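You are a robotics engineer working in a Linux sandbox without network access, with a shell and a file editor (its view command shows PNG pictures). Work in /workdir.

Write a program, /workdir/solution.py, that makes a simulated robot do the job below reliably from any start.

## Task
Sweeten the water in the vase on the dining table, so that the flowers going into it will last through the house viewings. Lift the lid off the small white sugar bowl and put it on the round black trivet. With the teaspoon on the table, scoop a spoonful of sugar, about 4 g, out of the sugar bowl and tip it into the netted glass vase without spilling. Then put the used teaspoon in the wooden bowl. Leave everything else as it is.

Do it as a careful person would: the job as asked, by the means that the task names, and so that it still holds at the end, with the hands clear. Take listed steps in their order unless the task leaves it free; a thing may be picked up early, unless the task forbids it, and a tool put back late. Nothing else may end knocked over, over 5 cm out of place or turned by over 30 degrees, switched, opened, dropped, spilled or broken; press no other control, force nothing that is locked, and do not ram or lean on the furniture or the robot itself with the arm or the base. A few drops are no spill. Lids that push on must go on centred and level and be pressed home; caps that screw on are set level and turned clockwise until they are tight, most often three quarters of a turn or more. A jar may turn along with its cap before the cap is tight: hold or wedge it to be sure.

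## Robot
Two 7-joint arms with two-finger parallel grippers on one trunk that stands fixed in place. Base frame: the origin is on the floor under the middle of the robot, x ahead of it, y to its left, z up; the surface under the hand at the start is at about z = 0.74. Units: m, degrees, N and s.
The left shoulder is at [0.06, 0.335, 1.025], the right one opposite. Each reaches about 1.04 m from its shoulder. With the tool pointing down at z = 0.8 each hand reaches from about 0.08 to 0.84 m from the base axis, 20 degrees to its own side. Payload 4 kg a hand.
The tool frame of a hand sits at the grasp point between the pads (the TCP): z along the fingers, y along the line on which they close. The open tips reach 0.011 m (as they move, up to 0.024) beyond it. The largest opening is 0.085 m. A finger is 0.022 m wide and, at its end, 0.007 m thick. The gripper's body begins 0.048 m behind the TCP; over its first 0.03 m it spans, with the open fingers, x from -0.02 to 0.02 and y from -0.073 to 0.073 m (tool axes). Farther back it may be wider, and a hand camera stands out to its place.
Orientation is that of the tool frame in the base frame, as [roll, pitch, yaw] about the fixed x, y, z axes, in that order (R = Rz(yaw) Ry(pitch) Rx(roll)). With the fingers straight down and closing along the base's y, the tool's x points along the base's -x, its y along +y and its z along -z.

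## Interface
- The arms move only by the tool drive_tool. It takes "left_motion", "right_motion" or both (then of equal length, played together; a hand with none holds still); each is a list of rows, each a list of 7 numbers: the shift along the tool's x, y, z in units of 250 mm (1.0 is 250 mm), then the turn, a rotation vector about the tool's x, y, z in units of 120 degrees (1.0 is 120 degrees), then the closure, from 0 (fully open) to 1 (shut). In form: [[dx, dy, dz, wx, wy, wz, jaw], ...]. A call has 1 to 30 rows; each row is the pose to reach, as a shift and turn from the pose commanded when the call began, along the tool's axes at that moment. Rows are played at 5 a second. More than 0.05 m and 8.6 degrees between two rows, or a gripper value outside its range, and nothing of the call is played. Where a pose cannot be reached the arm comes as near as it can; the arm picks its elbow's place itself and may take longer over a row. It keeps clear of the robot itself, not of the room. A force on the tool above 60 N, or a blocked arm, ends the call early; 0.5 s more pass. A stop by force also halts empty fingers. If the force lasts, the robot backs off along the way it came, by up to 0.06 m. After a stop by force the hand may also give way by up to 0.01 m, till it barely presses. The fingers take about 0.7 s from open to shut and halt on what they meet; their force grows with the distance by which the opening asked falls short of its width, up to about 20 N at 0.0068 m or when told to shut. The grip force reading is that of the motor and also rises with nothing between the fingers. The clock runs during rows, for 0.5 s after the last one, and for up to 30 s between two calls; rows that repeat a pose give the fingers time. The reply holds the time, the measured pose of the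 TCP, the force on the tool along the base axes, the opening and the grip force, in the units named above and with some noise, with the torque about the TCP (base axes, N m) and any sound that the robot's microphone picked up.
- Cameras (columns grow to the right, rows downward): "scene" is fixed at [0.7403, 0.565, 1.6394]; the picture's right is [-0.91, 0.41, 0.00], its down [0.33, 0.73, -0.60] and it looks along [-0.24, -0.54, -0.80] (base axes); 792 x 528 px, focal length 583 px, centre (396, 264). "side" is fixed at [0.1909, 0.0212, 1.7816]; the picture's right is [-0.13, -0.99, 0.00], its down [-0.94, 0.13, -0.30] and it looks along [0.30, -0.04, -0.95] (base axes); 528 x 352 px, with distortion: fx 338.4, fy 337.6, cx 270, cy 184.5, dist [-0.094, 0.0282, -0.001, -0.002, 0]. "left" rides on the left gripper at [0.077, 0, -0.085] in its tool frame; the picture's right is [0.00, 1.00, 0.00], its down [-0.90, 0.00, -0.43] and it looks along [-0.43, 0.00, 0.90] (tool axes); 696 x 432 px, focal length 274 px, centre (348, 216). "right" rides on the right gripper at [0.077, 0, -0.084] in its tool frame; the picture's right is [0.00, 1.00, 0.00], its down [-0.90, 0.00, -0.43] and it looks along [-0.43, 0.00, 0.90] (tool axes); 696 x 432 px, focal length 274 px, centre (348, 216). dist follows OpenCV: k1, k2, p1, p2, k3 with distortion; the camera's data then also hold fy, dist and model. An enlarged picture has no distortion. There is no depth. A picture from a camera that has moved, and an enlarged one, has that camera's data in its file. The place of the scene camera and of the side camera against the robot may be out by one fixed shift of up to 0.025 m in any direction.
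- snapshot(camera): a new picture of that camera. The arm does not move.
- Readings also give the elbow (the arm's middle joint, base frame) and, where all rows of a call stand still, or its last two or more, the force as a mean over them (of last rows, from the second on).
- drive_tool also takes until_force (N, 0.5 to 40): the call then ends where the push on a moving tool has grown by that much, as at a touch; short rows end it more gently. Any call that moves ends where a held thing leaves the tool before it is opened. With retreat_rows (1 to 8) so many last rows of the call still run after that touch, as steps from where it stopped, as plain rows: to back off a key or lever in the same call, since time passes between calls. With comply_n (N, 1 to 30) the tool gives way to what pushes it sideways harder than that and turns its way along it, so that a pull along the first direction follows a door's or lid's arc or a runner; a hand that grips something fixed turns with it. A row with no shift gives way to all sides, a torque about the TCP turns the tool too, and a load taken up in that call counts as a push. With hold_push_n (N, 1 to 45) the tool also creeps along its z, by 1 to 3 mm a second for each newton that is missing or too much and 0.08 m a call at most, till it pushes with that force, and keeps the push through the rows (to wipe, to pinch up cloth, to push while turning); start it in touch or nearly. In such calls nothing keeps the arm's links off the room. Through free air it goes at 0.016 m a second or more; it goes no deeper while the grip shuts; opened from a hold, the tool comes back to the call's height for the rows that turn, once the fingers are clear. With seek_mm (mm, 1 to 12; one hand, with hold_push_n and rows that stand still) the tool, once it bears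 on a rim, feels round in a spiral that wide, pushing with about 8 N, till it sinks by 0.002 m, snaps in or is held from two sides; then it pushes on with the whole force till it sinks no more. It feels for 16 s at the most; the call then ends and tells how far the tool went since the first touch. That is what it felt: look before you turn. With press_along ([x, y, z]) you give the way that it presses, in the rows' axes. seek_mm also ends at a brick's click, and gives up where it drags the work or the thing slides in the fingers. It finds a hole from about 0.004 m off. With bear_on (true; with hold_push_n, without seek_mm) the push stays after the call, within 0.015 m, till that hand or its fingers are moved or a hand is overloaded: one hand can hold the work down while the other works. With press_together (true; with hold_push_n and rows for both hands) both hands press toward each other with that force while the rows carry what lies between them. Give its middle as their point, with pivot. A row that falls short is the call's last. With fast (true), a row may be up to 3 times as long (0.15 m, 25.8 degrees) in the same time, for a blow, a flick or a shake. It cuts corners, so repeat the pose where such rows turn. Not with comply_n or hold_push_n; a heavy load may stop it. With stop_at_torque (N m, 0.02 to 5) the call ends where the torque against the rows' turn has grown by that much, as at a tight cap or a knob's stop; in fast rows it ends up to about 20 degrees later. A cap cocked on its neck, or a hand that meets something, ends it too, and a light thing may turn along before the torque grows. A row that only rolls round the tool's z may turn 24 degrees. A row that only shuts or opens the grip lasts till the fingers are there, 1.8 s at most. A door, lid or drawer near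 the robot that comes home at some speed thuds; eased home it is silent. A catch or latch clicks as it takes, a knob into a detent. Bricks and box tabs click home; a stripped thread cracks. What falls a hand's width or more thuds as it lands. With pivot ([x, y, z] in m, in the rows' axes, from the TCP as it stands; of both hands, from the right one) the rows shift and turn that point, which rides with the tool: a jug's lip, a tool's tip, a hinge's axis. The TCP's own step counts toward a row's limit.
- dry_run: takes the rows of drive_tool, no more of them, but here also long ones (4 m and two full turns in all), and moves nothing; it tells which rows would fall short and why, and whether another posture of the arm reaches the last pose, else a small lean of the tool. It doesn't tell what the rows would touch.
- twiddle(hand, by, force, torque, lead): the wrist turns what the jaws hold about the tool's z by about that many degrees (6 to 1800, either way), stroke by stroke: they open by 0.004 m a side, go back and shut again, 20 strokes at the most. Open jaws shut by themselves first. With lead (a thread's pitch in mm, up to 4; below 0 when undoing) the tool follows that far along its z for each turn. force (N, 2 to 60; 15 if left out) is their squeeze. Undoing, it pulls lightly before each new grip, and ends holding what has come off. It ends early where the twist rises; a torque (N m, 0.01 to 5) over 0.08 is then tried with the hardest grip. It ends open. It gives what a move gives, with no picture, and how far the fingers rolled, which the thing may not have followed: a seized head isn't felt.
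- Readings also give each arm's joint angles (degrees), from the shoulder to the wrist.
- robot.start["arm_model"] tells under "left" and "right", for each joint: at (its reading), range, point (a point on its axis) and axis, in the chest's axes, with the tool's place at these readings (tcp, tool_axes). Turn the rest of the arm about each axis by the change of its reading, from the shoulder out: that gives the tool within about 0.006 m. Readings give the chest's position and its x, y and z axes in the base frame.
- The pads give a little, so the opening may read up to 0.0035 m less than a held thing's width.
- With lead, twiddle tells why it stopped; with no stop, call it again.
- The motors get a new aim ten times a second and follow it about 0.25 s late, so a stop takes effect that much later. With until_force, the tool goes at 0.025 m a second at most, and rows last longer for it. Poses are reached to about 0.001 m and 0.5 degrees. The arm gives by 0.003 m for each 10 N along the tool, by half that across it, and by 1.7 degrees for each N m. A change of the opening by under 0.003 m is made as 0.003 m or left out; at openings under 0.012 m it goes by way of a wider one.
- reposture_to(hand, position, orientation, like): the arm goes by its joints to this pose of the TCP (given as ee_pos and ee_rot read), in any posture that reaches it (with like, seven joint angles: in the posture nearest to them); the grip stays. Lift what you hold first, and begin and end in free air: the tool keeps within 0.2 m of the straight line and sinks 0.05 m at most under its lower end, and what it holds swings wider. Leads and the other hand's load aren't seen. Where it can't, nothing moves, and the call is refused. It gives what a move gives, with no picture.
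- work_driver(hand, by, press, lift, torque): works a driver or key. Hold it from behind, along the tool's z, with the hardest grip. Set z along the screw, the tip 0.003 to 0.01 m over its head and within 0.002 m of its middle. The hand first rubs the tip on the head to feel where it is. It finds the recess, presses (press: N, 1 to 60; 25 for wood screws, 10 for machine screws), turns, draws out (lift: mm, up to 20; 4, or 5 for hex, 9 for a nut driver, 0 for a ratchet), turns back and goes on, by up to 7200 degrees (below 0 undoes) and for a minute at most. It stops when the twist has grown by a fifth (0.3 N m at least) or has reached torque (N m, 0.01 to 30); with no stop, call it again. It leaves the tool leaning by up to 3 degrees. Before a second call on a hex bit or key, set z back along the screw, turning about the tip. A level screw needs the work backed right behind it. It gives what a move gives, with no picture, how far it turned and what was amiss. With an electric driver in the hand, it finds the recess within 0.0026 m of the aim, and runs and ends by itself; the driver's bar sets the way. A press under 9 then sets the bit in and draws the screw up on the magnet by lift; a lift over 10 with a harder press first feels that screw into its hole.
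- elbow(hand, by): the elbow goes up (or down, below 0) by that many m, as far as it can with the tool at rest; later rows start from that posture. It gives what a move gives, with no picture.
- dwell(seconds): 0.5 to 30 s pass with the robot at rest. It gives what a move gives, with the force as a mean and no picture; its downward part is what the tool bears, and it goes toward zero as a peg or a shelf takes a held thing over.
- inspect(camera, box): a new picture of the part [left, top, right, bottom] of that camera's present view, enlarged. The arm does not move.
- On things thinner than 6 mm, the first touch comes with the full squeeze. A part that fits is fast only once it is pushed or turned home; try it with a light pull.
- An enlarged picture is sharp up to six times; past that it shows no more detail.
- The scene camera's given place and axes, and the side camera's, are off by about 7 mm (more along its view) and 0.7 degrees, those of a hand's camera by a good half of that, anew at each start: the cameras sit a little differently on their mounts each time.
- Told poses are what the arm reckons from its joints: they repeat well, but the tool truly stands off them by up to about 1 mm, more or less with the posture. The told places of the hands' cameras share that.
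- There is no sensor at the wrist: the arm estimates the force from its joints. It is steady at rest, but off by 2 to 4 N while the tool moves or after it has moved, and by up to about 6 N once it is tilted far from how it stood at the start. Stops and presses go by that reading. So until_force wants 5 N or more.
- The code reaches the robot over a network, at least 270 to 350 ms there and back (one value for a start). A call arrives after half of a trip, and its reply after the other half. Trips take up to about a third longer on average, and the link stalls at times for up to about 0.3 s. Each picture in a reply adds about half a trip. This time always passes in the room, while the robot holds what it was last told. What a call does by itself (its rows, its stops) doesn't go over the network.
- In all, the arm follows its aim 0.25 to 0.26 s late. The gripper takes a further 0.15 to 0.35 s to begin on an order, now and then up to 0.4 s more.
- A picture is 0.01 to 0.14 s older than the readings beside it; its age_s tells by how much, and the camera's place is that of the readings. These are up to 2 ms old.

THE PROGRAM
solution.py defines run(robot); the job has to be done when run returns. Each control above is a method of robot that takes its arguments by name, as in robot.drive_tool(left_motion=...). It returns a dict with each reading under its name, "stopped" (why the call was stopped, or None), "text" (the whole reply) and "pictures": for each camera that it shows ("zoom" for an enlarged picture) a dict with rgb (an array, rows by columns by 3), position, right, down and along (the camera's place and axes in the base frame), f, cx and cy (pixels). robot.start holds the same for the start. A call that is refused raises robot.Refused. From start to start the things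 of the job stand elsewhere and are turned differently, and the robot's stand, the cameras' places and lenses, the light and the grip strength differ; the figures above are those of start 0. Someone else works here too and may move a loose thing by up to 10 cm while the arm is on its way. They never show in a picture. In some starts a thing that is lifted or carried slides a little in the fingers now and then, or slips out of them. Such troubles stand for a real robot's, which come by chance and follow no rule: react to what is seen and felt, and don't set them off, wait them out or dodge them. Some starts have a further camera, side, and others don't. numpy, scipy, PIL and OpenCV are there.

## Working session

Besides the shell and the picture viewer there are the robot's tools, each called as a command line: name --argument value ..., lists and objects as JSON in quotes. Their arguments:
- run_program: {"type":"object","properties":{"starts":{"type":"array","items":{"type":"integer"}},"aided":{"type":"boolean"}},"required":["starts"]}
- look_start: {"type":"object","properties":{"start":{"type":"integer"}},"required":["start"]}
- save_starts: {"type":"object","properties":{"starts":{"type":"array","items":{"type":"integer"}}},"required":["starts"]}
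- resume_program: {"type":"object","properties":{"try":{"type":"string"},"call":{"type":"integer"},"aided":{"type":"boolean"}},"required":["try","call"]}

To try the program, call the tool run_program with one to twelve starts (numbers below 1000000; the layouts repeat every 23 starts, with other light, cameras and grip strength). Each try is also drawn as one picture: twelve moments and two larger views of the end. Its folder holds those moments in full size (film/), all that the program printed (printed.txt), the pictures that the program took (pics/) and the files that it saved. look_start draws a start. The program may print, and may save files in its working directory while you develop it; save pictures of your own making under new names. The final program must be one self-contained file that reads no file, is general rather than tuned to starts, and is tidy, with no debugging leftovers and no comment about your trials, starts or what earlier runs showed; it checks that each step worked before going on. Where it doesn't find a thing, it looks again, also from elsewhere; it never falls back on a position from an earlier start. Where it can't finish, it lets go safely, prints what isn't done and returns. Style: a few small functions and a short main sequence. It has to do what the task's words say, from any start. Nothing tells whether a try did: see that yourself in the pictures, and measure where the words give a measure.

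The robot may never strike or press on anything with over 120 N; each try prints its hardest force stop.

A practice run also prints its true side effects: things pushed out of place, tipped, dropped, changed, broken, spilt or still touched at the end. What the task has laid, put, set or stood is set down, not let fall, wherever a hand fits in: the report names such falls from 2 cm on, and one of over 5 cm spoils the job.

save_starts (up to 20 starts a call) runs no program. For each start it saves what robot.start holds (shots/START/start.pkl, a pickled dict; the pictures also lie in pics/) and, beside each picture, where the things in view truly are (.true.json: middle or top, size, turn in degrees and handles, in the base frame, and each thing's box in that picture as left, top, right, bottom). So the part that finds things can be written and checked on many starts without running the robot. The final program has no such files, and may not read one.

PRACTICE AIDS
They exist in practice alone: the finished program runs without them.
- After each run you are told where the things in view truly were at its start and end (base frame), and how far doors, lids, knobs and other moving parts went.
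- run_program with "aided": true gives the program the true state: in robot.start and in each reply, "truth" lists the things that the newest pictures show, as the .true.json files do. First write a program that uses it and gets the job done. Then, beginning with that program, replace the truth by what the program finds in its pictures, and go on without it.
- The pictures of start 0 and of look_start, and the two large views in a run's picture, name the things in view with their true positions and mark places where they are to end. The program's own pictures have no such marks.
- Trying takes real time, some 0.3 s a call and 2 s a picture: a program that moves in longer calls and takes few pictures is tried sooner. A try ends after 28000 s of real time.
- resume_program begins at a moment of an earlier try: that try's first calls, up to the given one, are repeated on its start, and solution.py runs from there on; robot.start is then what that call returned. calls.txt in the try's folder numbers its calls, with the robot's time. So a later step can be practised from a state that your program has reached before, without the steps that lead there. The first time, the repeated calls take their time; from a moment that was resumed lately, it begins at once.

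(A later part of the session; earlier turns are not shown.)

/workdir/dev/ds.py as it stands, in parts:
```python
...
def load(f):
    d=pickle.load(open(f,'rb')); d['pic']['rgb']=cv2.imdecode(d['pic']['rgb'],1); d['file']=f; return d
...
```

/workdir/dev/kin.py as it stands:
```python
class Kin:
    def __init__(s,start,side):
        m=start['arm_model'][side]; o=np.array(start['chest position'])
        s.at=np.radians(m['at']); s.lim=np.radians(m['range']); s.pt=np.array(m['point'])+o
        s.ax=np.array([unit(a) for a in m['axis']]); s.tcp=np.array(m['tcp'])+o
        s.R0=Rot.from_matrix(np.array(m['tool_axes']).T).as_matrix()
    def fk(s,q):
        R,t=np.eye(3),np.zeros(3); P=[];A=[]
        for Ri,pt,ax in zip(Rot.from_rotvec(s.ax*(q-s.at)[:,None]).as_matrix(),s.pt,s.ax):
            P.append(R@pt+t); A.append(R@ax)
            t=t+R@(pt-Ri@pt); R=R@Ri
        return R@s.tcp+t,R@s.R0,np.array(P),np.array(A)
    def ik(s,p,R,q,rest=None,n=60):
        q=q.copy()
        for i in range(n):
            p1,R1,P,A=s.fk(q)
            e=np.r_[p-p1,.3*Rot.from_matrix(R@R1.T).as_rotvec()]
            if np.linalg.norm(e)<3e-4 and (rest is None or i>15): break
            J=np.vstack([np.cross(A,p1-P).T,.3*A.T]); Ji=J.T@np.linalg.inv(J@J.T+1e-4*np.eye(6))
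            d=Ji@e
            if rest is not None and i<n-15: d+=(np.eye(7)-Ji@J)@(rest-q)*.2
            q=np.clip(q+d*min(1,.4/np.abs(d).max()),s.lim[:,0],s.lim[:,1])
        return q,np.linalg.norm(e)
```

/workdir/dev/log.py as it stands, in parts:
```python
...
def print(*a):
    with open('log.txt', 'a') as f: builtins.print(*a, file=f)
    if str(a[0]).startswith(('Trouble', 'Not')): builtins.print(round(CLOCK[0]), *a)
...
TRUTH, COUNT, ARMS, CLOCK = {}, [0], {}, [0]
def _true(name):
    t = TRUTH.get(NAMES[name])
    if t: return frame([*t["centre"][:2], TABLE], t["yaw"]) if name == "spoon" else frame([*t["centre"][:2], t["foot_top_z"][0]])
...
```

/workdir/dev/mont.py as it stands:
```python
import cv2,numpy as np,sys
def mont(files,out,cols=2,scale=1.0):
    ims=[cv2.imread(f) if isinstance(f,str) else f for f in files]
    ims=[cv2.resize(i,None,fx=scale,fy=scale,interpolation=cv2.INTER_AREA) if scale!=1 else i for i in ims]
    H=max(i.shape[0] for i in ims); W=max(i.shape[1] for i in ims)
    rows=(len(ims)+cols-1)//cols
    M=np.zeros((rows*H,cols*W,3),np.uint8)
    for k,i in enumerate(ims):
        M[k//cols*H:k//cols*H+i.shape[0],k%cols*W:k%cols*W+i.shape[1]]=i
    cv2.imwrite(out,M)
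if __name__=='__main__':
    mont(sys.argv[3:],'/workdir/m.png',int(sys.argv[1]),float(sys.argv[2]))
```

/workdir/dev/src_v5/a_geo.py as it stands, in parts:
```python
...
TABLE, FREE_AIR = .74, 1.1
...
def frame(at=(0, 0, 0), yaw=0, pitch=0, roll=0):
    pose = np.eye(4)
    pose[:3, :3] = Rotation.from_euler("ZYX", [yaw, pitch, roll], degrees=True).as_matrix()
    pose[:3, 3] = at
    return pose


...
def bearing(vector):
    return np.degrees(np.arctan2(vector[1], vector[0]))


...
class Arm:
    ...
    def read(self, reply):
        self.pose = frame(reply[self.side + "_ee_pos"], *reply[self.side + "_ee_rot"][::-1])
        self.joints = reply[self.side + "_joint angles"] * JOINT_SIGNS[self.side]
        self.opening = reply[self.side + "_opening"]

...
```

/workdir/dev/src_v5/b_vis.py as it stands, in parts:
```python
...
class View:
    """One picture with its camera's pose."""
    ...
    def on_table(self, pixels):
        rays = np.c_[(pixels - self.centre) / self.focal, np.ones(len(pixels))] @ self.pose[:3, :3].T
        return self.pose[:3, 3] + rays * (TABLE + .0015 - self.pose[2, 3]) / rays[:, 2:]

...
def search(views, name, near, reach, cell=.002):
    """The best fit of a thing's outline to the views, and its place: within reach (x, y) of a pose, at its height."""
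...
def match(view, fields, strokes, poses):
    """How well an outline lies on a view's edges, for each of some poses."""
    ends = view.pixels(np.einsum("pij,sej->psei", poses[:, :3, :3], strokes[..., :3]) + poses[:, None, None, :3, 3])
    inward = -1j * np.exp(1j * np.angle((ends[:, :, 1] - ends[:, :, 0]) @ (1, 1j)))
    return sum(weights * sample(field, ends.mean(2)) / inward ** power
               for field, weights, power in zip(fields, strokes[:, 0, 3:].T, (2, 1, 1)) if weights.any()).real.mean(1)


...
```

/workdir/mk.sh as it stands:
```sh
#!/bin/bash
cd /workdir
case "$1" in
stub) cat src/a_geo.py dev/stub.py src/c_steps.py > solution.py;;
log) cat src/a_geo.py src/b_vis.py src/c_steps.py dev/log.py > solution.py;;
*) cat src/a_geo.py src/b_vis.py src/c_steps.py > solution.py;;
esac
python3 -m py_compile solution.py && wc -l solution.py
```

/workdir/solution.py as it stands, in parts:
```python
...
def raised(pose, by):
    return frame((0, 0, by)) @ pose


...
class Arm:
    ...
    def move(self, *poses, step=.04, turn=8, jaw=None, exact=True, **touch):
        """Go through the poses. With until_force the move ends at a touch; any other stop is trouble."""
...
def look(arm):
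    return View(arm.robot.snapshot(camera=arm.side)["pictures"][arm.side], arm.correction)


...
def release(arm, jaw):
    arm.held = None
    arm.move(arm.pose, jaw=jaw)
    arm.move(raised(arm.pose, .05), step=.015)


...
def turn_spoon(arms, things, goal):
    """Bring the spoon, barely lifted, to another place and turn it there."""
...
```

View /workdir/m.png

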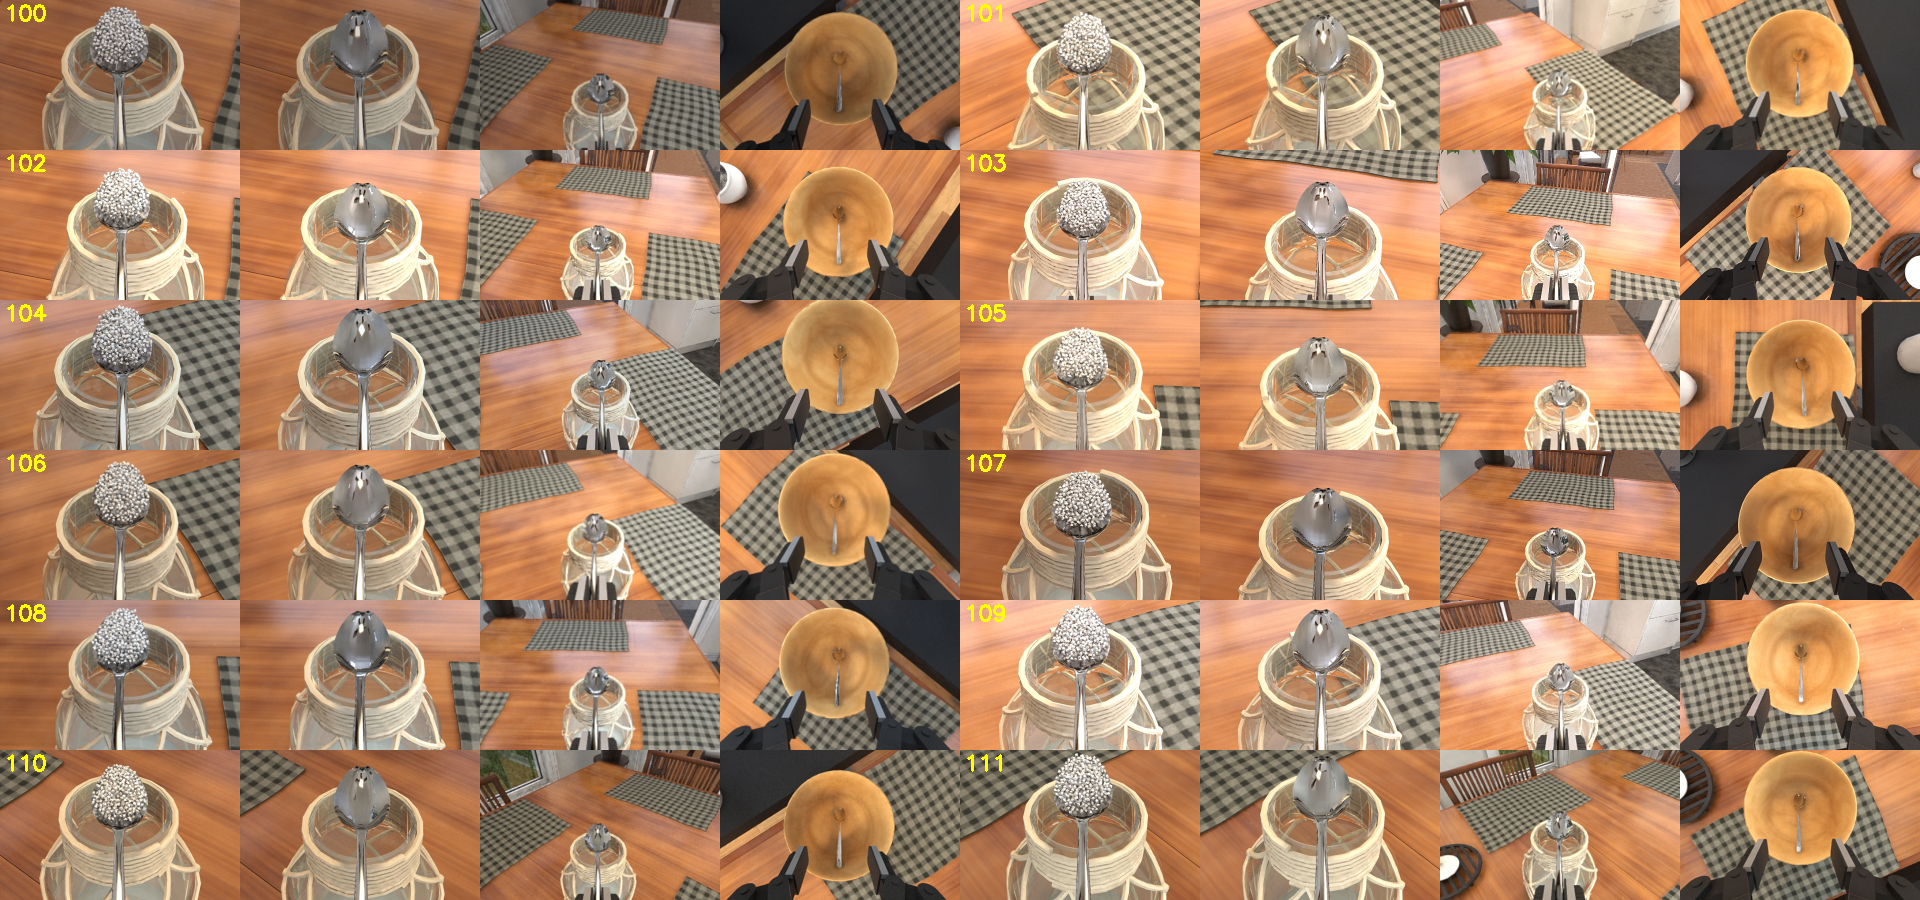

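run_program --starts '[112,113,114,115,116,117,118,119,120,121,122,128]'

```text
start 112: the program ran to its end; ended at 1427 s after 483 calls; force stops 0; side effects: tea spoon on the floor; picture: runs/047_start112/film.png
truly, at the start (base frame, m): sugar bowl lid middle [0.63, 0.45, 0.816], turned -90.0 degrees; trivet middle [0.62, 0.72, 0.749], turned -90.0 degrees; teaspoon middle [0.629, 0.104, 0.747], turned 32.0 degrees; sugar bowl middle [0.63, 0.45, 0.772], turned -90.0 degrees; netted glass vase middle [1.023, 0.444, 0.839], turned 125.0 degrees; wooden bowl middle [0.397, 0.32, 0.799], turned -133.0 degrees; checked place mat middle [0.362, 0.534, 0.741], its own corners [[0.213, 0.761, 0.742], [0.214, 0.319, 0.742], [0.506, 0.312, 0.742], [0.505, 0.754, 0.742]], 100% lying open
truly, at the end (base frame, m): sugar bowl lid middle [0.621, 0.721, 0.776], turned -67.0 degrees; trivet middle [0.62, 0.72, 0.749], turned -90.0 degrees; teaspoon middle [0.452, -0.297, 0.007], turned 80.0 degrees; sugar bowl middle [0.63, 0.45, 0.772], turned -90.0 degrees; netted glass vase middle [1.023, 0.444, 0.839], turned 125.0 degrees; wooden bowl middle [0.397, 0.32, 0.799], turned -133.0 degrees
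Trouble: the spoon slipped out
Trouble: the spoon slipped out
Trouble: nowhere to be seen: spoon
Trouble: nowhere to be seen: spoon
Trouble: nowhere to be seen: spoon
Trouble: nowhere to be seen: spoon
Trouble: nowhere to be seen: spoon
Trouble: nowhere to be seen: spoon
Trouble: nowhere to be seen: spoon
Trouble: nowhere to be seen: spoon
Not done: tip a spoonful of sugar into the vase; lay the spoon in the wooden bowl

start 113: the program ran to its end; ended at 204 s after 76 calls; force stops 0; side effects: none; picture: runs/047_start113/film.png
truly, at the start (base frame, m): sugar bowl lid middle [0.68, 0.0, 0.816], turned -90.0 degrees; trivet middle [0.67, 0.27, 0.749], turned -90.0 degrees; teaspoon middle [0.706, -0.281, 0.747], turned 86.0 degrees; sugar bowl middle [0.68, 0.0, 0.772], turned -90.0 degrees; netted glass vase middle [0.896, -0.058, 0.839], turned 2.0 degrees; wooden bowl middle [0.43, -0.053, 0.798], turned -141.0 degrees; checked place mat middle [0.411, 0.084, 0.741], its own corners [[0.263, 0.311, 0.742], [0.264, -0.131, 0.742], [0.556, -0.138, 0.742], [0.555, 0.304, 0.742]], 100% lying open
truly, at the end (base frame, m): sugar bowl lid middle [0.672, 0.27, 0.776], turned -68.0 degrees; trivet middle [0.67, 0.27, 0.749], turned -90.0 degrees; teaspoon middle [0.417, -0.046, 0.791], turned -20.0 degrees; sugar bowl middle [0.68, 0.0, 0.772], turned -90.0 degrees; netted glass vase middle [0.896, -0.058, 0.839], turned 2.0 degrees; wooden bowl middle [0.43, -0.053, 0.798], turned -141.0 degrees

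start 114: the program ran to its end; ended at 382 s after 135 calls; force stops 0; side effects: none; picture: runs/047_start114/film.png
truly, at the start (base frame, m): sugar bowl lid middle [0.63, -0.05, 0.816], turned -90.0 degrees; trivet middle [0.62, 0.22, 0.749], turned -90.0 degrees; teaspoon middle [0.442, -0.285, 0.747], turned 56.0 degrees; sugar bowl middle [0.63, -0.05, 0.772], turned -90.0 degrees; netted glass vase middle [0.832, -0.073, 0.839], turned -29.0 degrees; wooden bowl middle [0.347, 0.016, 0.798], turned -143.0 degrees; checked place mat middle [0.361, 0.034, 0.741], its own corners [[0.213, 0.261, 0.742], [0.214, -0.181, 0.742], [0.506, -0.188, 0.742], [0.505, 0.254, 0.742]], 100% lying open
truly, at the end (base frame, m): sugar bowl lid middle [0.619, 0.218, 0.776], turned -55.0 degrees; trivet middle [0.62, 0.22, 0.749], turned -90.0 degrees; teaspoon middle [0.335, 0.027, 0.79], turned -40.0 degrees; sugar bowl middle [0.63, -0.05, 0.772], turned -90.0 degrees; netted glass vase middle [0.832, -0.073, 0.839], turned -29.0 degrees; wooden bowl middle [0.347, 0.016, 0.798], turned -143.0 degrees
Trouble: the spoon slipped out

start 115: the program ran to its end; ended at 246 s after 87 calls; force stops 0; side effects: none; picture: runs/047_start115/film.png
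truly, at the start (base frame, m): sugar bowl lid middle [0.68, 0.0, 0.816], turned -90.0 degrees; trivet middle [0.67, 0.27, 0.749], turned -90.0 degrees; teaspoon middle [0.401, -0.253, 0.747], turned 1.0 degrees; sugar bowl middle [0.68, 0.0, 0.772], turned -90.0 degrees; netted glass vase middle [0.819, -0.003, 0.839], turned -174.0 degrees; wooden bowl middle [0.398, 0.125, 0.798], turned 171.0 degrees; checked place mat middle [0.411, 0.084, 0.741], its own corners [[0.263, 0.311, 0.742], [0.264, -0.131, 0.742], [0.556, -0.138, 0.742], [0.555, 0.304, 0.742]], 100% lying open; salt shaker middle [0.5, 0.45, 0.784], turned -90.0 degrees
truly, at the end (base frame, m): sugar bowl lid middle [0.669, 0.269, 0.776], turned -25.0 degrees; trivet middle [0.67, 0.27, 0.749], turned -90.0 degrees; teaspoon middle [0.39, 0.111, 0.79], turned 71.0 degrees; sugar bowl middle [0.68, 0.0, 0.772], turned -90.0 degrees; netted glass vase middle [0.819, -0.003, 0.839], turned -174.0 degrees; wooden bowl middle [0.398, 0.125, 0.798], turned 171.0 degrees

start 116: the program ran to its end; ended at 312 s after 122 calls; force stops 0; side effects: none; picture: runs/047_start116/film.png
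truly, at the start (base frame, m): sugar bowl lid middle [0.63, -0.05, 0.816], turned -90.0 degrees; trivet middle [0.62, 0.22, 0.749], turned -90.0 degrees; teaspoon middle [0.486, -0.387, 0.747], turned 20.0 degrees; sugar bowl middle [0.63, -0.05, 0.772], turned -90.0 degrees; netted glass vase middle [0.785, -0.055, 0.839], turned 6.0 degrees; wooden bowl middle [0.4, -0.116, 0.798], turned 70.0 degrees; checked place mat middle [0.361, 0.034, 0.741], its own corners [[0.213, 0.261, 0.742], [0.214, -0.181, 0.742], [0.506, -0.188, 0.742], [0.505, 0.254, 0.742]], 100% lying open
truly, at the end (base frame, m): sugar bowl lid middle [0.621, 0.22, 0.776], turned -57.0 degrees; trivet middle [0.62, 0.22, 0.749], turned -90.0 degrees; teaspoon middle [0.379, -0.102, 0.797], turned -33.0 degrees; sugar bowl middle [0.63, -0.05, 0.772], turned -90.0 degrees; netted glass vase middle [0.785, -0.055, 0.839], turned 6.0 degrees; wooden bowl middle [0.4, -0.116, 0.798], turned 70.0 degrees
Trouble: the spoon slipped out

start 117: the program ran to its end; ended at 459 s after 156 calls; force stops 0; side effects: none; picture: runs/047_start117/film.png
truly, at the start (base frame, m): sugar bowl lid middle [0.63, -0.05, 0.816], turned -90.0 degrees; trivet middle [0.62, 0.22, 0.749], turned -90.0 degrees; teaspoon middle [0.373, -0.421, 0.747], turned -110.0 degrees; sugar bowl middle [0.63, -0.05, 0.772], turned -90.0 degrees; netted glass vase middle [0.894, -0.101, 0.839], turned 21.0 degrees; wooden bowl middle [0.331, 0.044, 0.798], turned 141.0 degrees; checked place mat middle [0.361, 0.034, 0.741], its own corners [[0.213, 0.261, 0.742], [0.214, -0.181, 0.742], [0.506, -0.188, 0.742], [0.505, 0.254, 0.742]], 100% lying open
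truly, at the end (base frame, m): sugar bowl lid middle [0.62, 0.219, 0.776], turned -57.0 degrees; trivet middle [0.62, 0.22, 0.749], turned -90.0 degrees; teaspoon middle [0.342, 0.055, 0.79], turned -140.0 degrees; sugar bowl middle [0.63, -0.05, 0.772], turned -90.0 degrees; netted glass vase middle [0.894, -0.101, 0.839], turned 21.0 degrees; wooden bowl middle [0.331, 0.044, 0.798], turned 141.0 degrees
Trouble: the spoon slipped out
Trouble: the spoon slipped out

start 118: the program ran to its end; ended at 538 s after 197 calls; force stops 0; side effects: none; picture: runs/047_start118/film.png
truly, at the start (base frame, m): sugar bowl lid middle [0.63, -0.05, 0.816], turned -90.0 degrees; trivet middle [0.62, 0.22, 0.749], turned -90.0 degrees; teaspoon middle [0.542, -0.159, 0.747], turned -99.0 degrees; sugar bowl middle [0.63, -0.05, 0.772], turned -90.0 degrees; netted glass vase middle [0.872, -0.061, 0.839], turned -155.0 degrees; wooden bowl middle [0.374, -0.023, 0.798], turned 94.0 degrees; checked place mat middle [0.361, 0.034, 0.741], its own corners [[0.213, 0.261, 0.742], [0.214, -0.181, 0.742], [0.506, -0.188, 0.742], [0.505, 0.254, 0.742]], 100% lying open; salt shaker middle [0.45, 0.4, 0.784], turned -90.0 degrees
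truly, at the end (base frame, m): sugar bowl lid middle [0.618, 0.22, 0.776], turned -57.0 degrees; trivet middle [0.62, 0.22, 0.749], turned -90.0 degrees; teaspoon middle [0.359, -0.023, 0.791], turned 1.0 degrees; sugar bowl middle [0.63, -0.05, 0.772], turned -90.0 degrees; netted glass vase middle [0.872, -0.061, 0.839], turned -155.0 degrees; wooden bowl middle [0.374, -0.023, 0.798], turned 94.0 degrees
Trouble: the spoon slipped out
Trouble: the spoon slipped out
Trouble: the spoon slipped out

start 119: the program ran to its end; ended at 236 s after 90 calls; force stops 0; side effects: none; picture: runs/047_start119/film.png
truly, at the start (base frame, m): sugar bowl lid middle [0.63, -0.25, 0.816], turned -90.0 degrees; trivet middle [0.62, 0.02, 0.749], turned -90.0 degrees; teaspoon middle [0.658, -0.596, 0.747], turned 122.0 degrees; sugar bowl middle [0.63, -0.25, 0.772], turned -90.0 degrees; netted glass vase middle [1.034, -0.275, 0.839], turned 45.0 degrees; wooden bowl middle [0.336, -0.16, 0.798], turned -113.0 degrees; salt shaker middle [0.45, 0.2, 0.784], turned -90.0 degrees; checked place mat middle [0.361, -0.166, 0.741], its own corners [[0.212, 0.061, 0.742], [0.214, -0.381, 0.742], [0.506, -0.388, 0.742], [0.505, 0.054, 0.742]], 100% lying open
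truly, at the end (base frame, m): sugar bowl lid middle [0.619, 0.019, 0.776], turned -69.0 degrees; trivet middle [0.62, 0.02, 0.749], turned -90.0 degrees; teaspoon middle [0.35, -0.175, 0.795], turned 132.0 degrees; sugar bowl middle [0.63, -0.25, 0.772], turned -90.0 degrees; netted glass vase middle [1.034, -0.275, 0.839], turned 45.0 degrees; wooden bowl middle [0.336, -0.16, 0.798], turned -113.0 degrees

start 120: the program ran to its end; ended at 206 s after 77 calls; force stops 0; side effects: none; picture: runs/047_start120/film.png
truly, at the start (base frame, m): sugar bowl lid middle [0.68, -0.1, 0.816], turned -90.0 degrees; trivet middle [0.67, 0.17, 0.749], turned -90.0 degrees; teaspoon middle [0.456, -0.466, 0.747], turned 60.0 degrees; sugar bowl middle [0.68, -0.1, 0.772], turned -90.0 degrees; netted glass vase middle [0.923, -0.112, 0.839], turned 59.0 degrees; wooden bowl middle [0.444, -0.213, 0.798], turned 136.0 degrees; checked place mat middle [0.411, -0.016, 0.741], its own corners [[0.263, 0.211, 0.742], [0.264, -0.231, 0.742], [0.556, -0.238, 0.742], [0.555, 0.204, 0.742]], 100% lying open
truly, at the end (base frame, m): sugar bowl lid middle [0.67, 0.169, 0.776], turned -69.0 degrees; trivet middle [0.67, 0.17, 0.749], turned -90.0 degrees; teaspoon middle [0.446, -0.229, 0.792], turned 98.0 degrees; sugar bowl middle [0.68, -0.1, 0.772], turned -90.0 degrees; netted glass vase middle [0.923, -0.112, 0.839], turned 59.0 degrees; wooden bowl middle [0.444, -0.213, 0.798], turned 136.0 degrees

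start 121: the program ran to its end; ended at 235 s after 87 calls; force stops 0; side effects: none; picture: runs/047_start121/film.png
truly, at the start (base frame, m): sugar bowl lid middle [0.73, 0.05, 0.816], turned -90.0 degrees; trivet middle [0.72, 0.32, 0.749], turned -90.0 degrees; teaspoon middle [0.472, -0.302, 0.747], turned -64.0 degrees; sugar bowl middle [0.73, 0.05, 0.772], turned -90.0 degrees; netted glass vase middle [0.896, 0.054, 0.839], turned -44.0 degrees; wooden bowl middle [0.441, -0.064, 0.798], turned -47.0 degrees; checked place mat middle [0.461, 0.134, 0.741], its own corners [[0.313, 0.361, 0.742], [0.314, -0.081, 0.742], [0.606, -0.088, 0.742], [0.605, 0.354, 0.742]], 100% lying open; salt shaker middle [0.55, 0.5, 0.784], turned -90.0 degrees
truly, at the end (base frame, m): sugar bowl lid middle [0.719, 0.32, 0.776], turned -68.0 degrees; trivet middle [0.72, 0.32, 0.749], turned -90.0 degrees; teaspoon middle [0.426, -0.048, 0.795], turned -47.0 degrees; sugar bowl middle [0.73, 0.05, 0.772], turned -90.0 degrees; netted glass vase middle [0.896, 0.054, 0.839], turned -44.0 degrees; wooden bowl middle [0.441, -0.064, 0.798], turned -47.0 degrees

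start 122: the program ran to its end; ended at 316 s after 112 calls; force stops 0; side effects: none; picture: runs/047_start122/film.png
truly, at the start (base frame, m): sugar bowl lid middle [0.63, -0.05, 0.816], turned -90.0 degrees; trivet middle [0.62, 0.22, 0.749], turned -90.0 degrees; teaspoon middle [0.555, -0.433, 0.747], turned -156.0 degrees; sugar bowl middle [0.63, -0.05, 0.772], turned -90.0 degrees; netted glass vase middle [0.86, -0.076, 0.839], turned -118.0 degrees; wooden bowl middle [0.33, 0.084, 0.798], turned -178.0 degrees; checked place mat middle [0.361, 0.034, 0.741], its own corners [[0.213, 0.261, 0.742], [0.214, -0.181, 0.742], [0.506, -0.188, 0.742], [0.505, 0.254, 0.742]], 100% lying open
truly, at the end (base frame, m): sugar bowl lid middle [0.619, 0.22, 0.776], turned -57.0 degrees; trivet middle [0.62, 0.22, 0.749], turned -90.0 degrees; teaspoon middle [0.334, 0.069, 0.79], turned 102.0 degrees; sugar bowl middle [0.63, -0.05, 0.772], turned -90.0 degrees; netted glass vase middle [0.86, -0.076, 0.839], turned -118.0 degrees; wooden bowl middle [0.33, 0.084, 0.798], turned -178.0 degrees
Trouble: the fingers missed the spoon

start 128: the program ran to its end; ended at 245 s after 87 calls; force stops 0; side effects: none; picture: runs/047_start128/film.png
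truly, at the start (base frame, m): sugar bowl lid middle [0.63, -0.25, 0.816], turned -90.0 degrees; trivet middle [0.62, 0.02, 0.749], turned -90.0 degrees; teaspoon middle [0.413, -0.523, 0.747], turned 16.0 degrees; sugar bowl middle [0.63, -0.25, 0.772], turned -90.0 degrees; netted glass vase middle [1.033, -0.294, 0.839], turned 113.0 degrees; wooden bowl middle [0.345, -0.282, 0.798], turned 97.0 degrees; salt shaker middle [0.45, 0.2, 0.784], turned -90.0 degrees
truly, at the end (base frame, m): sugar bowl lid middle [0.62, 0.02, 0.776], turned -66.0 degrees; trivet middle [0.62, 0.02, 0.749], turned -90.0 degrees; teaspoon middle [0.343, -0.261, 0.795], turned -88.0 degrees; sugar bowl middle [0.63, -0.25, 0.772], turned -90.0 degrees; netted glass vase middle [1.033, -0.294, 0.839], turned 112.0 degrees; wooden bowl middle [0.345, -0.282, 0.798], turned 97.0 degrees
```

```bash
cd /workdir; sed -n '40,115p' runs/047_start112/calls.txt | awk '{printf "%s:%s:%s ", $1,$2,substr($4,1,5)}'; echo; ls runs/047_start112/pics/*.png | sed 's/.*\///' | head -60 | tr '\n' ' '
```

```text
40:130.3:drive 41:132.6:drive 42:133.6:drive 43:135.1:drive 44:136.6:drive 45:137.9:drive 46:139.6:drive 47:139.9:snaps 48:140.3:inspe 49:143.8:drive 50:145.4:drive 51:147.0:drive 52:148.8:drive 53:156.3:repos 54:157.3:repos 55:164.6:repos 56:166.1:drive 57:166.4:snaps 58:169.6:drive 59:169.9:snaps 60:173.2:drive 61:173.5:snaps 62:177.7:repos 63:182.7:repos 64:183.8:drive 65:184.1:snaps 66:187.3:drive 67:187.6:snaps 68:190.9:drive 69:191.2:snaps 70:197.8:repos 71:223.9:drive 72:224.2:snaps 73:227.3:drive 74:227.6:snaps 75:230.1:drive 76:231.5:drive 77:233.1:drive 78:238.2:drive 79:240.3:drive 80:241.9:drive 81:245.1:drive 82:248.8:repos 83:249.8:repos 84:257.8:repos 85:259.3:drive 86:259.6:snaps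 87:262.9:drive 88:263.2:snaps 89:266.5:drive 90:266.8:snaps 91:271.0:repos 92:276.1:repos 93:277.1:drive 94:277.4:snaps 95:280.6:drive 96:280.9:snaps 97:284.2:drive 98:284.5:snaps 99:291.1:repos 100:311.1:repos 101:312.1:drive 102:312.4:snaps 103:315.7:drive 104:316.0:snaps 105:319.3:drive 106:319.6:snaps 107:323.7:repos 108:328.8:repos 109:329.8:drive 110:330.1:snaps 111:333.3:drive 112:333.6:snaps 113:336.9:drive 114:337.2:snaps 115:343.8:repos 
000_left.png 000_right.png 000_scene.png 000_side.png 009_left.png 011_left.png 014_left.png 019_right.png 021_right.png 024_right.png 029_left.png 035_left.png 042_left.png 043_left.png 050_left.png 051_left.png 062_left.png 063_zoom.png 075_left.png 077_left.png 079_left.png 085_right.png 087_right.png 089_right.png 094_left.png 096_left.png 110_left.png 112_left.png 114_left.png 119_right.png 121_right.png 123_right.png 129_left.png 131_left.png 133_left.png 138_right.png 140_right.png 142_right.png 147_left.png 149_left.png 151_left.png 155_right.png 158_right.png 160_right.png 167_left.png 169_left.png 171_left.png 176_right.png 178_right.png 180_right.png 185_left.png 187_left.png 189_left.png 193_right.png 195_right.png 198_right.png 202_left.png 204_left.png 207_left.png 211_right.png 
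```

View /workdir/runs/047_start112/film.png

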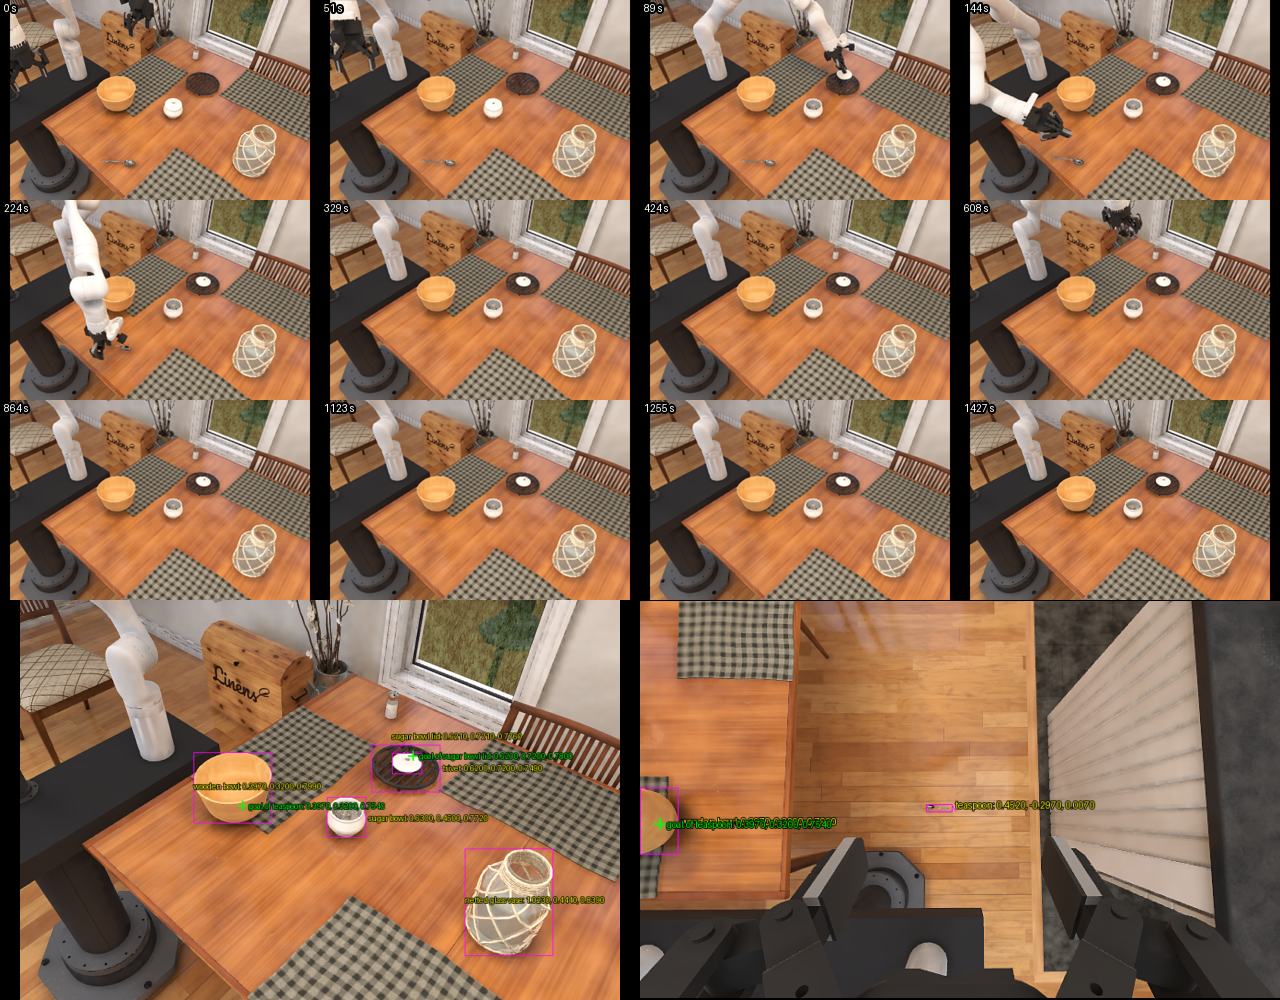

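```bash
cd /workdir/runs/047_start112/pics && python3 /workdir/dev/mont.py 3 .8 050_left.png 062_left.png 079_left.png 094_left.png 096_left.png 114_left.png; for f in 050 094 096; do cat ${f}_left.json | tr -d ' \n' | cut -c1-260; echo; done
```

```text
{"position":[0.5607,0.0648,0.9155],"right":[0.5018,-0.865,0.0007],"down":[-0.7145,-0.4149,-0.5634],"along":[0.4876,0.2823,-0.8262],"f":273.9,"cx":348.0,"cy":216.0,"age_s":0.029}

{"position":[0.6577,0.1143,0.9038],"right":[0.4045,-0.9146,-0.0015],"down":[-0.8235,-0.365,0.4343],"along":[-0.3977,-0.1744,-0.9008],"f":273.9,"cx":348.0,"cy":216.0,"age_s":0.041}

{"position":[0.6337,0.1986,0.9045],"right":[0.5151,-0.8572,0.0024],"down":[-0.7753,-0.4647,0.4277],"along":[-0.3655,-0.2221,-0.9039],"f":273.9,"cx":348.0,"cy":216.0,"age_s":0.032}
```

View /workdir/m.png

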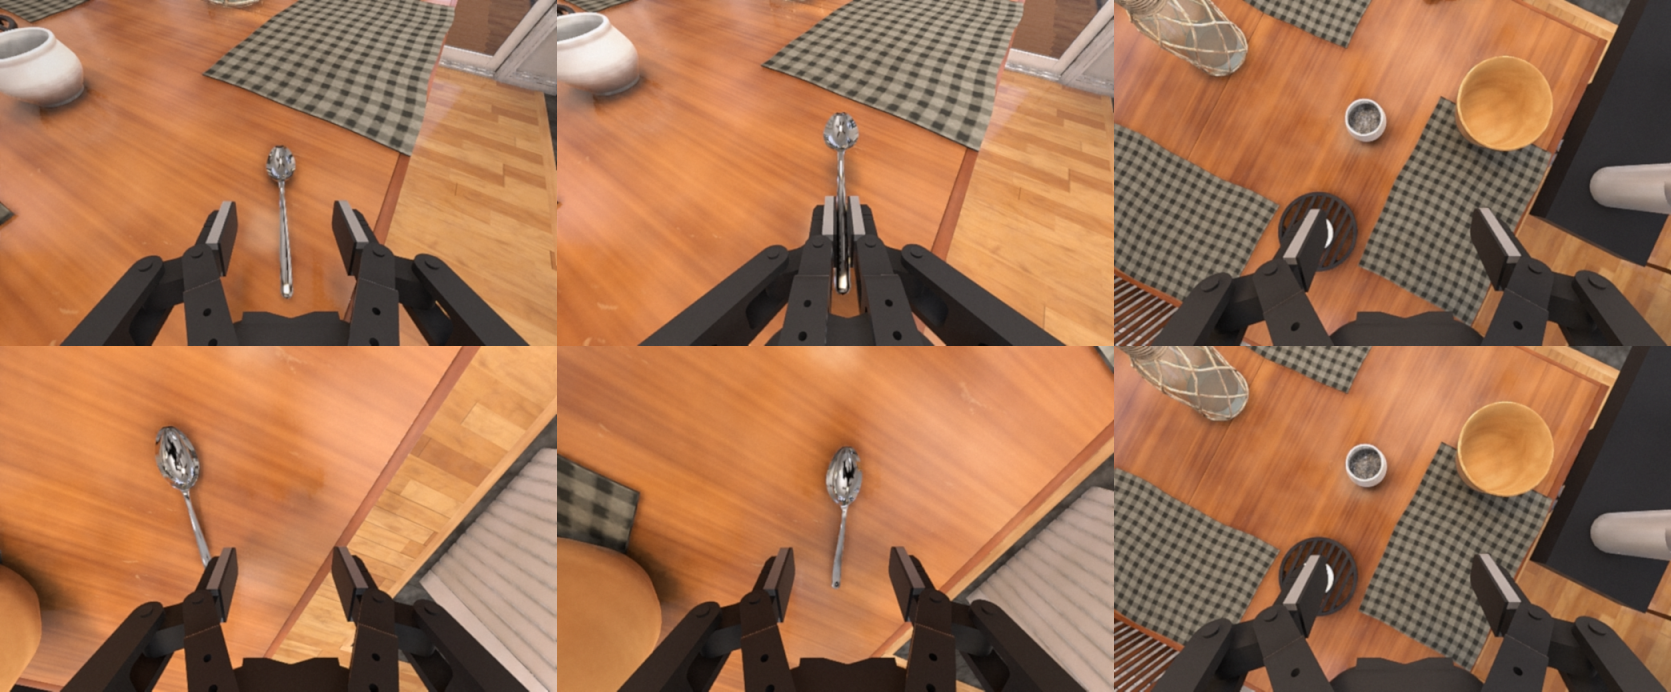

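```bash
cd /workdir && cat > /tmp/t.py <<'EOF'
exec(open('/workdir/dev/vt.py').read())
import json
def V(n):
    b='/workdir/runs/047_start112/pics/'+n; p=json.load(open(b+'.json')); p['rgb']=cv2.imread(b+'.png')[...,::-1]; return View(p,np.eye(4))
np.set_printoptions(precision=3)
v=V('094_left'); print(v.on_table(np.array([[476/.8,0],[345/.8,(545-346)/.8]])))
for n in ('050_left','094_left','096_left'):
    f,p=search([V(n)],'spoon',frame((.6,.1,TABLE)),(.13,.13)); print(n,f,p[:2,3],bearing(p[:3,0]))
vs=[V(n) for n in '075_left 077_left 079_left 085_right 087_right 089_right'.split()]
f,p=search(vs,'spoon',frame((.6,.1,TABLE)),(.2,.2)); print(f,p[:2,3],bearing(p[:3,0]))
things={'lid':frame((.62,.72,.758)),'trivet':frame((.62,.72,.74)),'sugar bowl':frame((.63,.45,.74)),'vase':frame((1.023,.444,.74)),'wooden bowl':frame((.397,.32,.74)),'spoon':p}
pickle.dump(things,open('/tmp/things112.pkl','wb'))
EOF
python3 /tmp/t.py; sed -n 1,60p dev/sim.py | cut -c1-260
```

```text
[[0.738 0.021 0.741]
 [0.586 0.019 0.741]]
050_left 1.660923 [0.632 0.102] 29.999999999999996
094_left 0.7794071 [0.57 0.15] 36.0
096_left 1.1904039 [0.564 0.152] 29.999999999999996
1.3504815 [0.594 0.09 ] 24.0
"""kinematic stand-in: python3 dev/sim.py [-v] [-j jitter] [-i inject] layouts..."""
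import sys,pickle,os,time,warnings; warnings.filterwarnings('ignore'); sys.path.insert(0,'/workdir'); os.chdir('/workdir')
os.environ['OMP_NUM_THREADS']=os.environ['OPENBLAS_NUM_THREADS']='1'
from tab import truth
SRC=os.environ.get('SRC','src')
exec(open(SRC+'/a_geo.py').read()+open(SRC+'/c_steps.py').read())
Rot=Rotation; unit=lambda a:np.array(a)/norm(a)
exec(open('dev/kin.py').read())
np.set_printoptions(linewidth=170,suppress=True,precision=2)
NAMES = {"lid": "sugar bowl lid", "sugar bowl": "sugar bowl", "trivet": "trivet", "vase": "netted glass vase", "wooden bowl": "wooden bowl", "spoon": "teaspoon"}
LAM=float(os.environ.get('LAM',1e-4)); WT=float(os.environ.get('WT',.3))
def ik(k,P,q,n=12):
    q=q.copy()
    for i in range(n):
        p1,R1,Q,A=k.fk(q); e=np.r_[P[:3,3]-p1,WT*Rot.from_matrix(P[:3,:3]@R1.T).as_rotvec()]
        if norm(e)<5e-4: break
        J=np.vstack([np.cross(A,p1-Q).T,WT*A.T]); d=J.T@np.linalg.solve(J@J.T+LAM*np.eye(6),e)
        lock=(q+d<k.lim[:,0])|(q+d>k.lim[:,1])
        if lock.any(): J=J*~lock; d=J.T@np.linalg.solve(J@J.T+LAM*np.eye(6),e)+d*lock
        q=np.clip(q+d*min(1,.2/np.abs(d).max()),k.lim[:,0],k.lim[:,1])
    return q,norm(e)
_easiest=Arm.easiest
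def _e2(self,things,*st,**k):
    t0=time.process_time(); r=_easiest(self,things,*st,**k); name=st[0][0]
    if not k: self.robot.worst['cpu']=round(self.robot.worst.get('cpu',0)+time.process_time()-t0,1)
    if sys._getframe(1).f_code.co_name=='travel':
        self.robot.worst['ease']=min(self.robot.worst.get('ease',(9,)),(round(float(r.ease),2),name))
        if self.robot.v: sys.stdout.write(f"   ease {name} {r.ease:.2f} at {things[name][:2,3]} hd {bearing(r.path[0][:3,0]):.0f} ahead {self.ahead(things[name]):.0f} swing {r.joints is not self.joints} z {r.route[:,2,3]} hds {[round(bearing(p[:3,0])) for p in
    return r
Arm.easiest=_e2
class Fake:
    class Refused(Exception): pass
    def __init__(s,n,verbose):
        s.start=pickle.load(open(f'shots/{n}/start.pkl','rb')); s.k={sd:Kin(s.start,sd) for sd in SHOULDER}; s.q={sd:s.k[sd].at.copy() for sd in SHOULDER}
        s.jaw={sd:0 for sd in SHOULDER}; s.v=verbose; s.worst={}; s.swings=0
    def pose(s,sd,q=None):
        p,R,_,_=s.k[sd].fk(s.q[sd] if q is None else q); P=np.eye(4); P[:3,:3]=R; P[:3,3]=p; return P
    def where(s):
        fr=sys._getframe(1); ch=[]
        while fr and fr.f_code.co_name!='run': ch.append(fr.f_code.co_name); fr=fr.f_back
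        return [c for c in ch if c not in ('where','play','reply','track','drive_tool','reposture_to','move','carry','succeeds')]
    def track(s,sd):
        k,q=s.k[sd],s.q[sd]; m=np.degrees(np.minimum(q-k.lim[:,0],k.lim[:,1]-q)); ez=k.fk(q)[2][3,2]
        ch=s.where()
        if 'swing' in ch or not any(c in ch for c in('move_lid','sweeten','put_away','approach','travel')): return
        if m.min()<s.worst.get('m',(999,))[0]: s.worst['m']=(round(m.min()),int(m.argmin())+1,'<'.join(ch[:3]))
        if ez<s.worst.get('e',(9,))[0]: s.worst['e']=(round(float(ez),2),'<'.join(ch[:3]))
    def reply(s,sd):
        P=s.pose(sd); ch=s.where()
        if s.v and not {'fingers','look_around'}&set(ch): print(sd[0],np.round(np.degrees(s.q[sd])*JOINT_SIGNS[sd]).astype(int),np.round(postures(sd,P)[0]).astype(int),'<'.join(ch))
        return {sd+'_ee_pos':P[:3,3],sd+'_ee_rot':Rot.from_matrix(P[:3,:3]).as_euler('xyz',degrees=True),sd+'_opening':.02 if 'move_lid' in ch else .008,'stopped':None,sd+'_joint angles':np.degrees(s.q[sd]),sd+'_elbow':s.k[sd].fk(s.q[sd])[2][3]}
    def play(s,kw,real):
        sd='left' if 'left_motion' in kw else 'right'; P=s.pose(sd); q=s.q[sd]; worst=0
        for pose in between([P]+[P@to_pose(np.array(r[:6])*np.repeat([.25,120],3)) for r in kw[sd+'_motion']],.03,5):
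            q,e=ik(s.k[sd],pose,q); worst=max(worst,e)
            if real: s.q[sd]=q; s.track(sd)
        return sd,worst
    def drive_tool(s,**kw):
        sd,e=s.play(kw,True); e*='swing' not in s.where(); s.worst['err']=max(s.worst.get('err',0),round(e*1000)); return s.reply(sd)
    def dry_run(s,**kw):
```

```bash
cd /workdir && cat > dev/slips.py <<'EOF'
import glob,re,sys,numpy as np,os
for f in sorted(sum([glob.glob(f'/workdir/runs/{p}/log.txt') for p in sys.argv[1:]],[])):
    L=open(f).read().split('\n'); jf=f.replace('log.txt','joints.txt'); J=open(jf).read().split('\n') if os.path.exists(jf) else []
    where=[re.sub(r'.*\] ','',J[i-1]) for i in range(1,len(J)) if 'let_go' in J[i] and 'let_go' not in J[i-1] and J[i-1]]
    k=-1; last=None
    for i,l in enumerate(L):
        m=re.match(r' *(\d+) \w+ spoon [\d./]+ \[(.*?)\] hd (-?\d+)',l)
        if m: last=(np.array(eval(m[2])),int(m[3]))
        if l.startswith('Trouble'):
            k+=1
            if 'spoon' in l and 'slipped' in l:
                n=next((re.search(r'\[(.*?)\] (-?\d+)',x) for x in L[i:] if 'seek spoon' in x),None)
                row=re.search(r'row (\d+)',L[i-1]); d=np.array(eval(n[1]))-last[0] if n else np.zeros(2); h=np.radians(last[1])
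                print(f.split('/')[-2], 'row',row and row[1], 'along %4.0f side %4.0f'%(1000*(d[0]*np.cos(h)+d[1]*np.sin(h)),1000*(-d[0]*np.sin(h)+d[1]*np.cos(h))), 'turn',n and (int(n[2])-last[1]+180)%360-180, where[k][:40] if k<len(where) else '')
EOF
python3 dev/slips.py '02*' '03*' '04*'
python3 - <<'EOF'
import glob,re
# unaided: which call preceded the recovery
for r in sorted(glob.glob('/workdir/runs/04[67]_*')):
    t=open(r+'/printed.txt').read()
    if 'slipped' in t:
        C=[l.split() for l in open(r+'/calls.txt') if l[0].isdigit()]; s=''.join({'drive_tool':'d','snapshot':'s','inspect':'i','reposture_to':'R'}[c[3]] for c in C)
        print(r[-8:],re.sub('R+dsdsdsRRdsdsdsR','[S]',s)[:140])
EOF
```

```text
024_start10 row 4 along   -8 side    1 turn 0 
024_start10 row 3 along   -9 side    5 turn 6 
024_start14 row 3 along  -19 side   -4 turn 2 
024_start17 row 4 along   -8 side    2 turn -3 
024_start22 row 3 along  -18 side   -3 turn 0 
024_start5 row 4 along   -2 side   -0 turn 0 
024_start7 row 6 along  -63 side    8 turn -5 
027_start20 row 3 along  -18 side   54 turn -12 
029_start4 row 19 along  -27 side    1 turn 0 
030_start14 row 4 along   -3 side    2 turn 0 take_spoon<sweeten
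030_start4 row 5 along  -43 side   12 turn -24 release<take_spoon<sweeten
030_start4 row 4 along  -22 side    0 turn 0 swing<travel<approach<scoop<sweeten
030_start4 row 11 along    0 side    0 turn None 
033_start1 row 3 along   -9 side    0 turn 0 take_spoon<sweeten
033_start11 row 4 along  -48 side   -1 turn 4 travel<approach<scoop<sweeten
033_start11 row 3 along  -24 side    2 turn 0 travel<approach<scoop<sweeten
041_start0 row 3 along   -4 side   -4 turn -4 take_spoon<sweeten
042_start15 row 3 along   -2 side   -1 turn 1 take_spoon<sweeten
042_start7 row 5 along  -18 side    3 turn -6 
044_start45 row 23 along    9 side  -19 turn -132 turn_spoon<take_spoon<sweeten
045_start57 row 5 along  -58 side   -4 turn -1 travel<approach<scoop<sweeten
045_start57 row 5 along  -55 side   -6 turn -12 travel<approach<scoop<sweeten
045_start57 row 4 along    1 side   -4 turn 0 take_spoon<sweeten
start104 [S]dsddddsddddssdRdsdddddddRRdssddddddddsiddddRdd[S]RdssddddddddsidssidddsiddssiddsidssiddddssdR
start107 [S]dsddddsddddssdRdsddddRddd[S]RdssddddddddsidRddd[S]RdssddddddddsidssidddsiddssiddsidssiddddssdR
start112 Rd[S]dsddddsddddssdRRdssddddddddsidddd[S]dsdsddddddd[S][S][S][S][S][S][S][S][S][S][S][S][S][S][S][S][S][S][S][S][S][S][S][S]RR
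start114 [S]dsddddsddddssdRdsdddddddRRdssddddddddsiddddRdd[S]dsdddddddRRdssddddddddsidssidddsiddssiddsidssiddddssdR
start116 [S]dsddddsddddssdRdsdddddddRRdssdddddddddddRdd[S]RdssddddddddsidssidddsiddssiddsidssiddddssdR
start117 [S]dsddddsddddssdRRdssddddddddddd[S]Rdssddddddddsidddd[S]dsdddddddRRdssddddddddsidssidddsiddssiddsidssiddddssdR
start118 d[S]dsddddsddddssdRdsdddddddRdssddddddddsidRddd[S]dssddddddddRddd[S]dssddddddddRddd[S]dsdddddddRRdssddddddddsidssidddsiddssiddsidssiddddssdR
```

```bash
cd /workdir
cat > dev/inject_turn.py <<'EOF'

def move_lid(arms, things):
    if "x" in things: return
    things["x"] = 1; c = things["sugar bowl"][:3, 3]; robot = arms[0].robot
    Arm.park = lambda self: self.move(raised(self.pose, .03))
    for k in range(9):
        goal = frame((c[0] - .02 + .05 * (k % 2), c[1] - .22 - .04 * (k % 2), TABLE), bearing(things["spoon"][:3, 0]) + (110 if k % 2 else -110))
        before = things["spoon"]
        try: turn_spoon(arms[:1] if c[1] > .3 else arms[1:], things, goal)
        except Trouble as t:
            a = arms[0] if c[1] > .3 else arms[1]; op = a.opening; at = a.pose @ inv(a.grip)
            release(a, .3); a.move(raised(a.pose, .12)); name = "spoon"; look(a); S = _true("spoon")
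            print("Trouble", k, t, "open", op, "hand", np.round(at[:2, 3], 3).tolist(), round(bearing(at[:3, 0])), "spoon", np.round(S[:2, 3], 3).tolist(), round(bearing(S[:3, 0])), "tilt", TRUTH["teaspoon"]["tilt"], "goal", round(bearing(goal[:3, 0])))
            things["spoon"] = S
def sweeten(*a): pass
def put_away(*a): pass
EOF
./mk.sh log && cat dev/inject_turn.py >> solution.py
```

```text
840 solution.py
```

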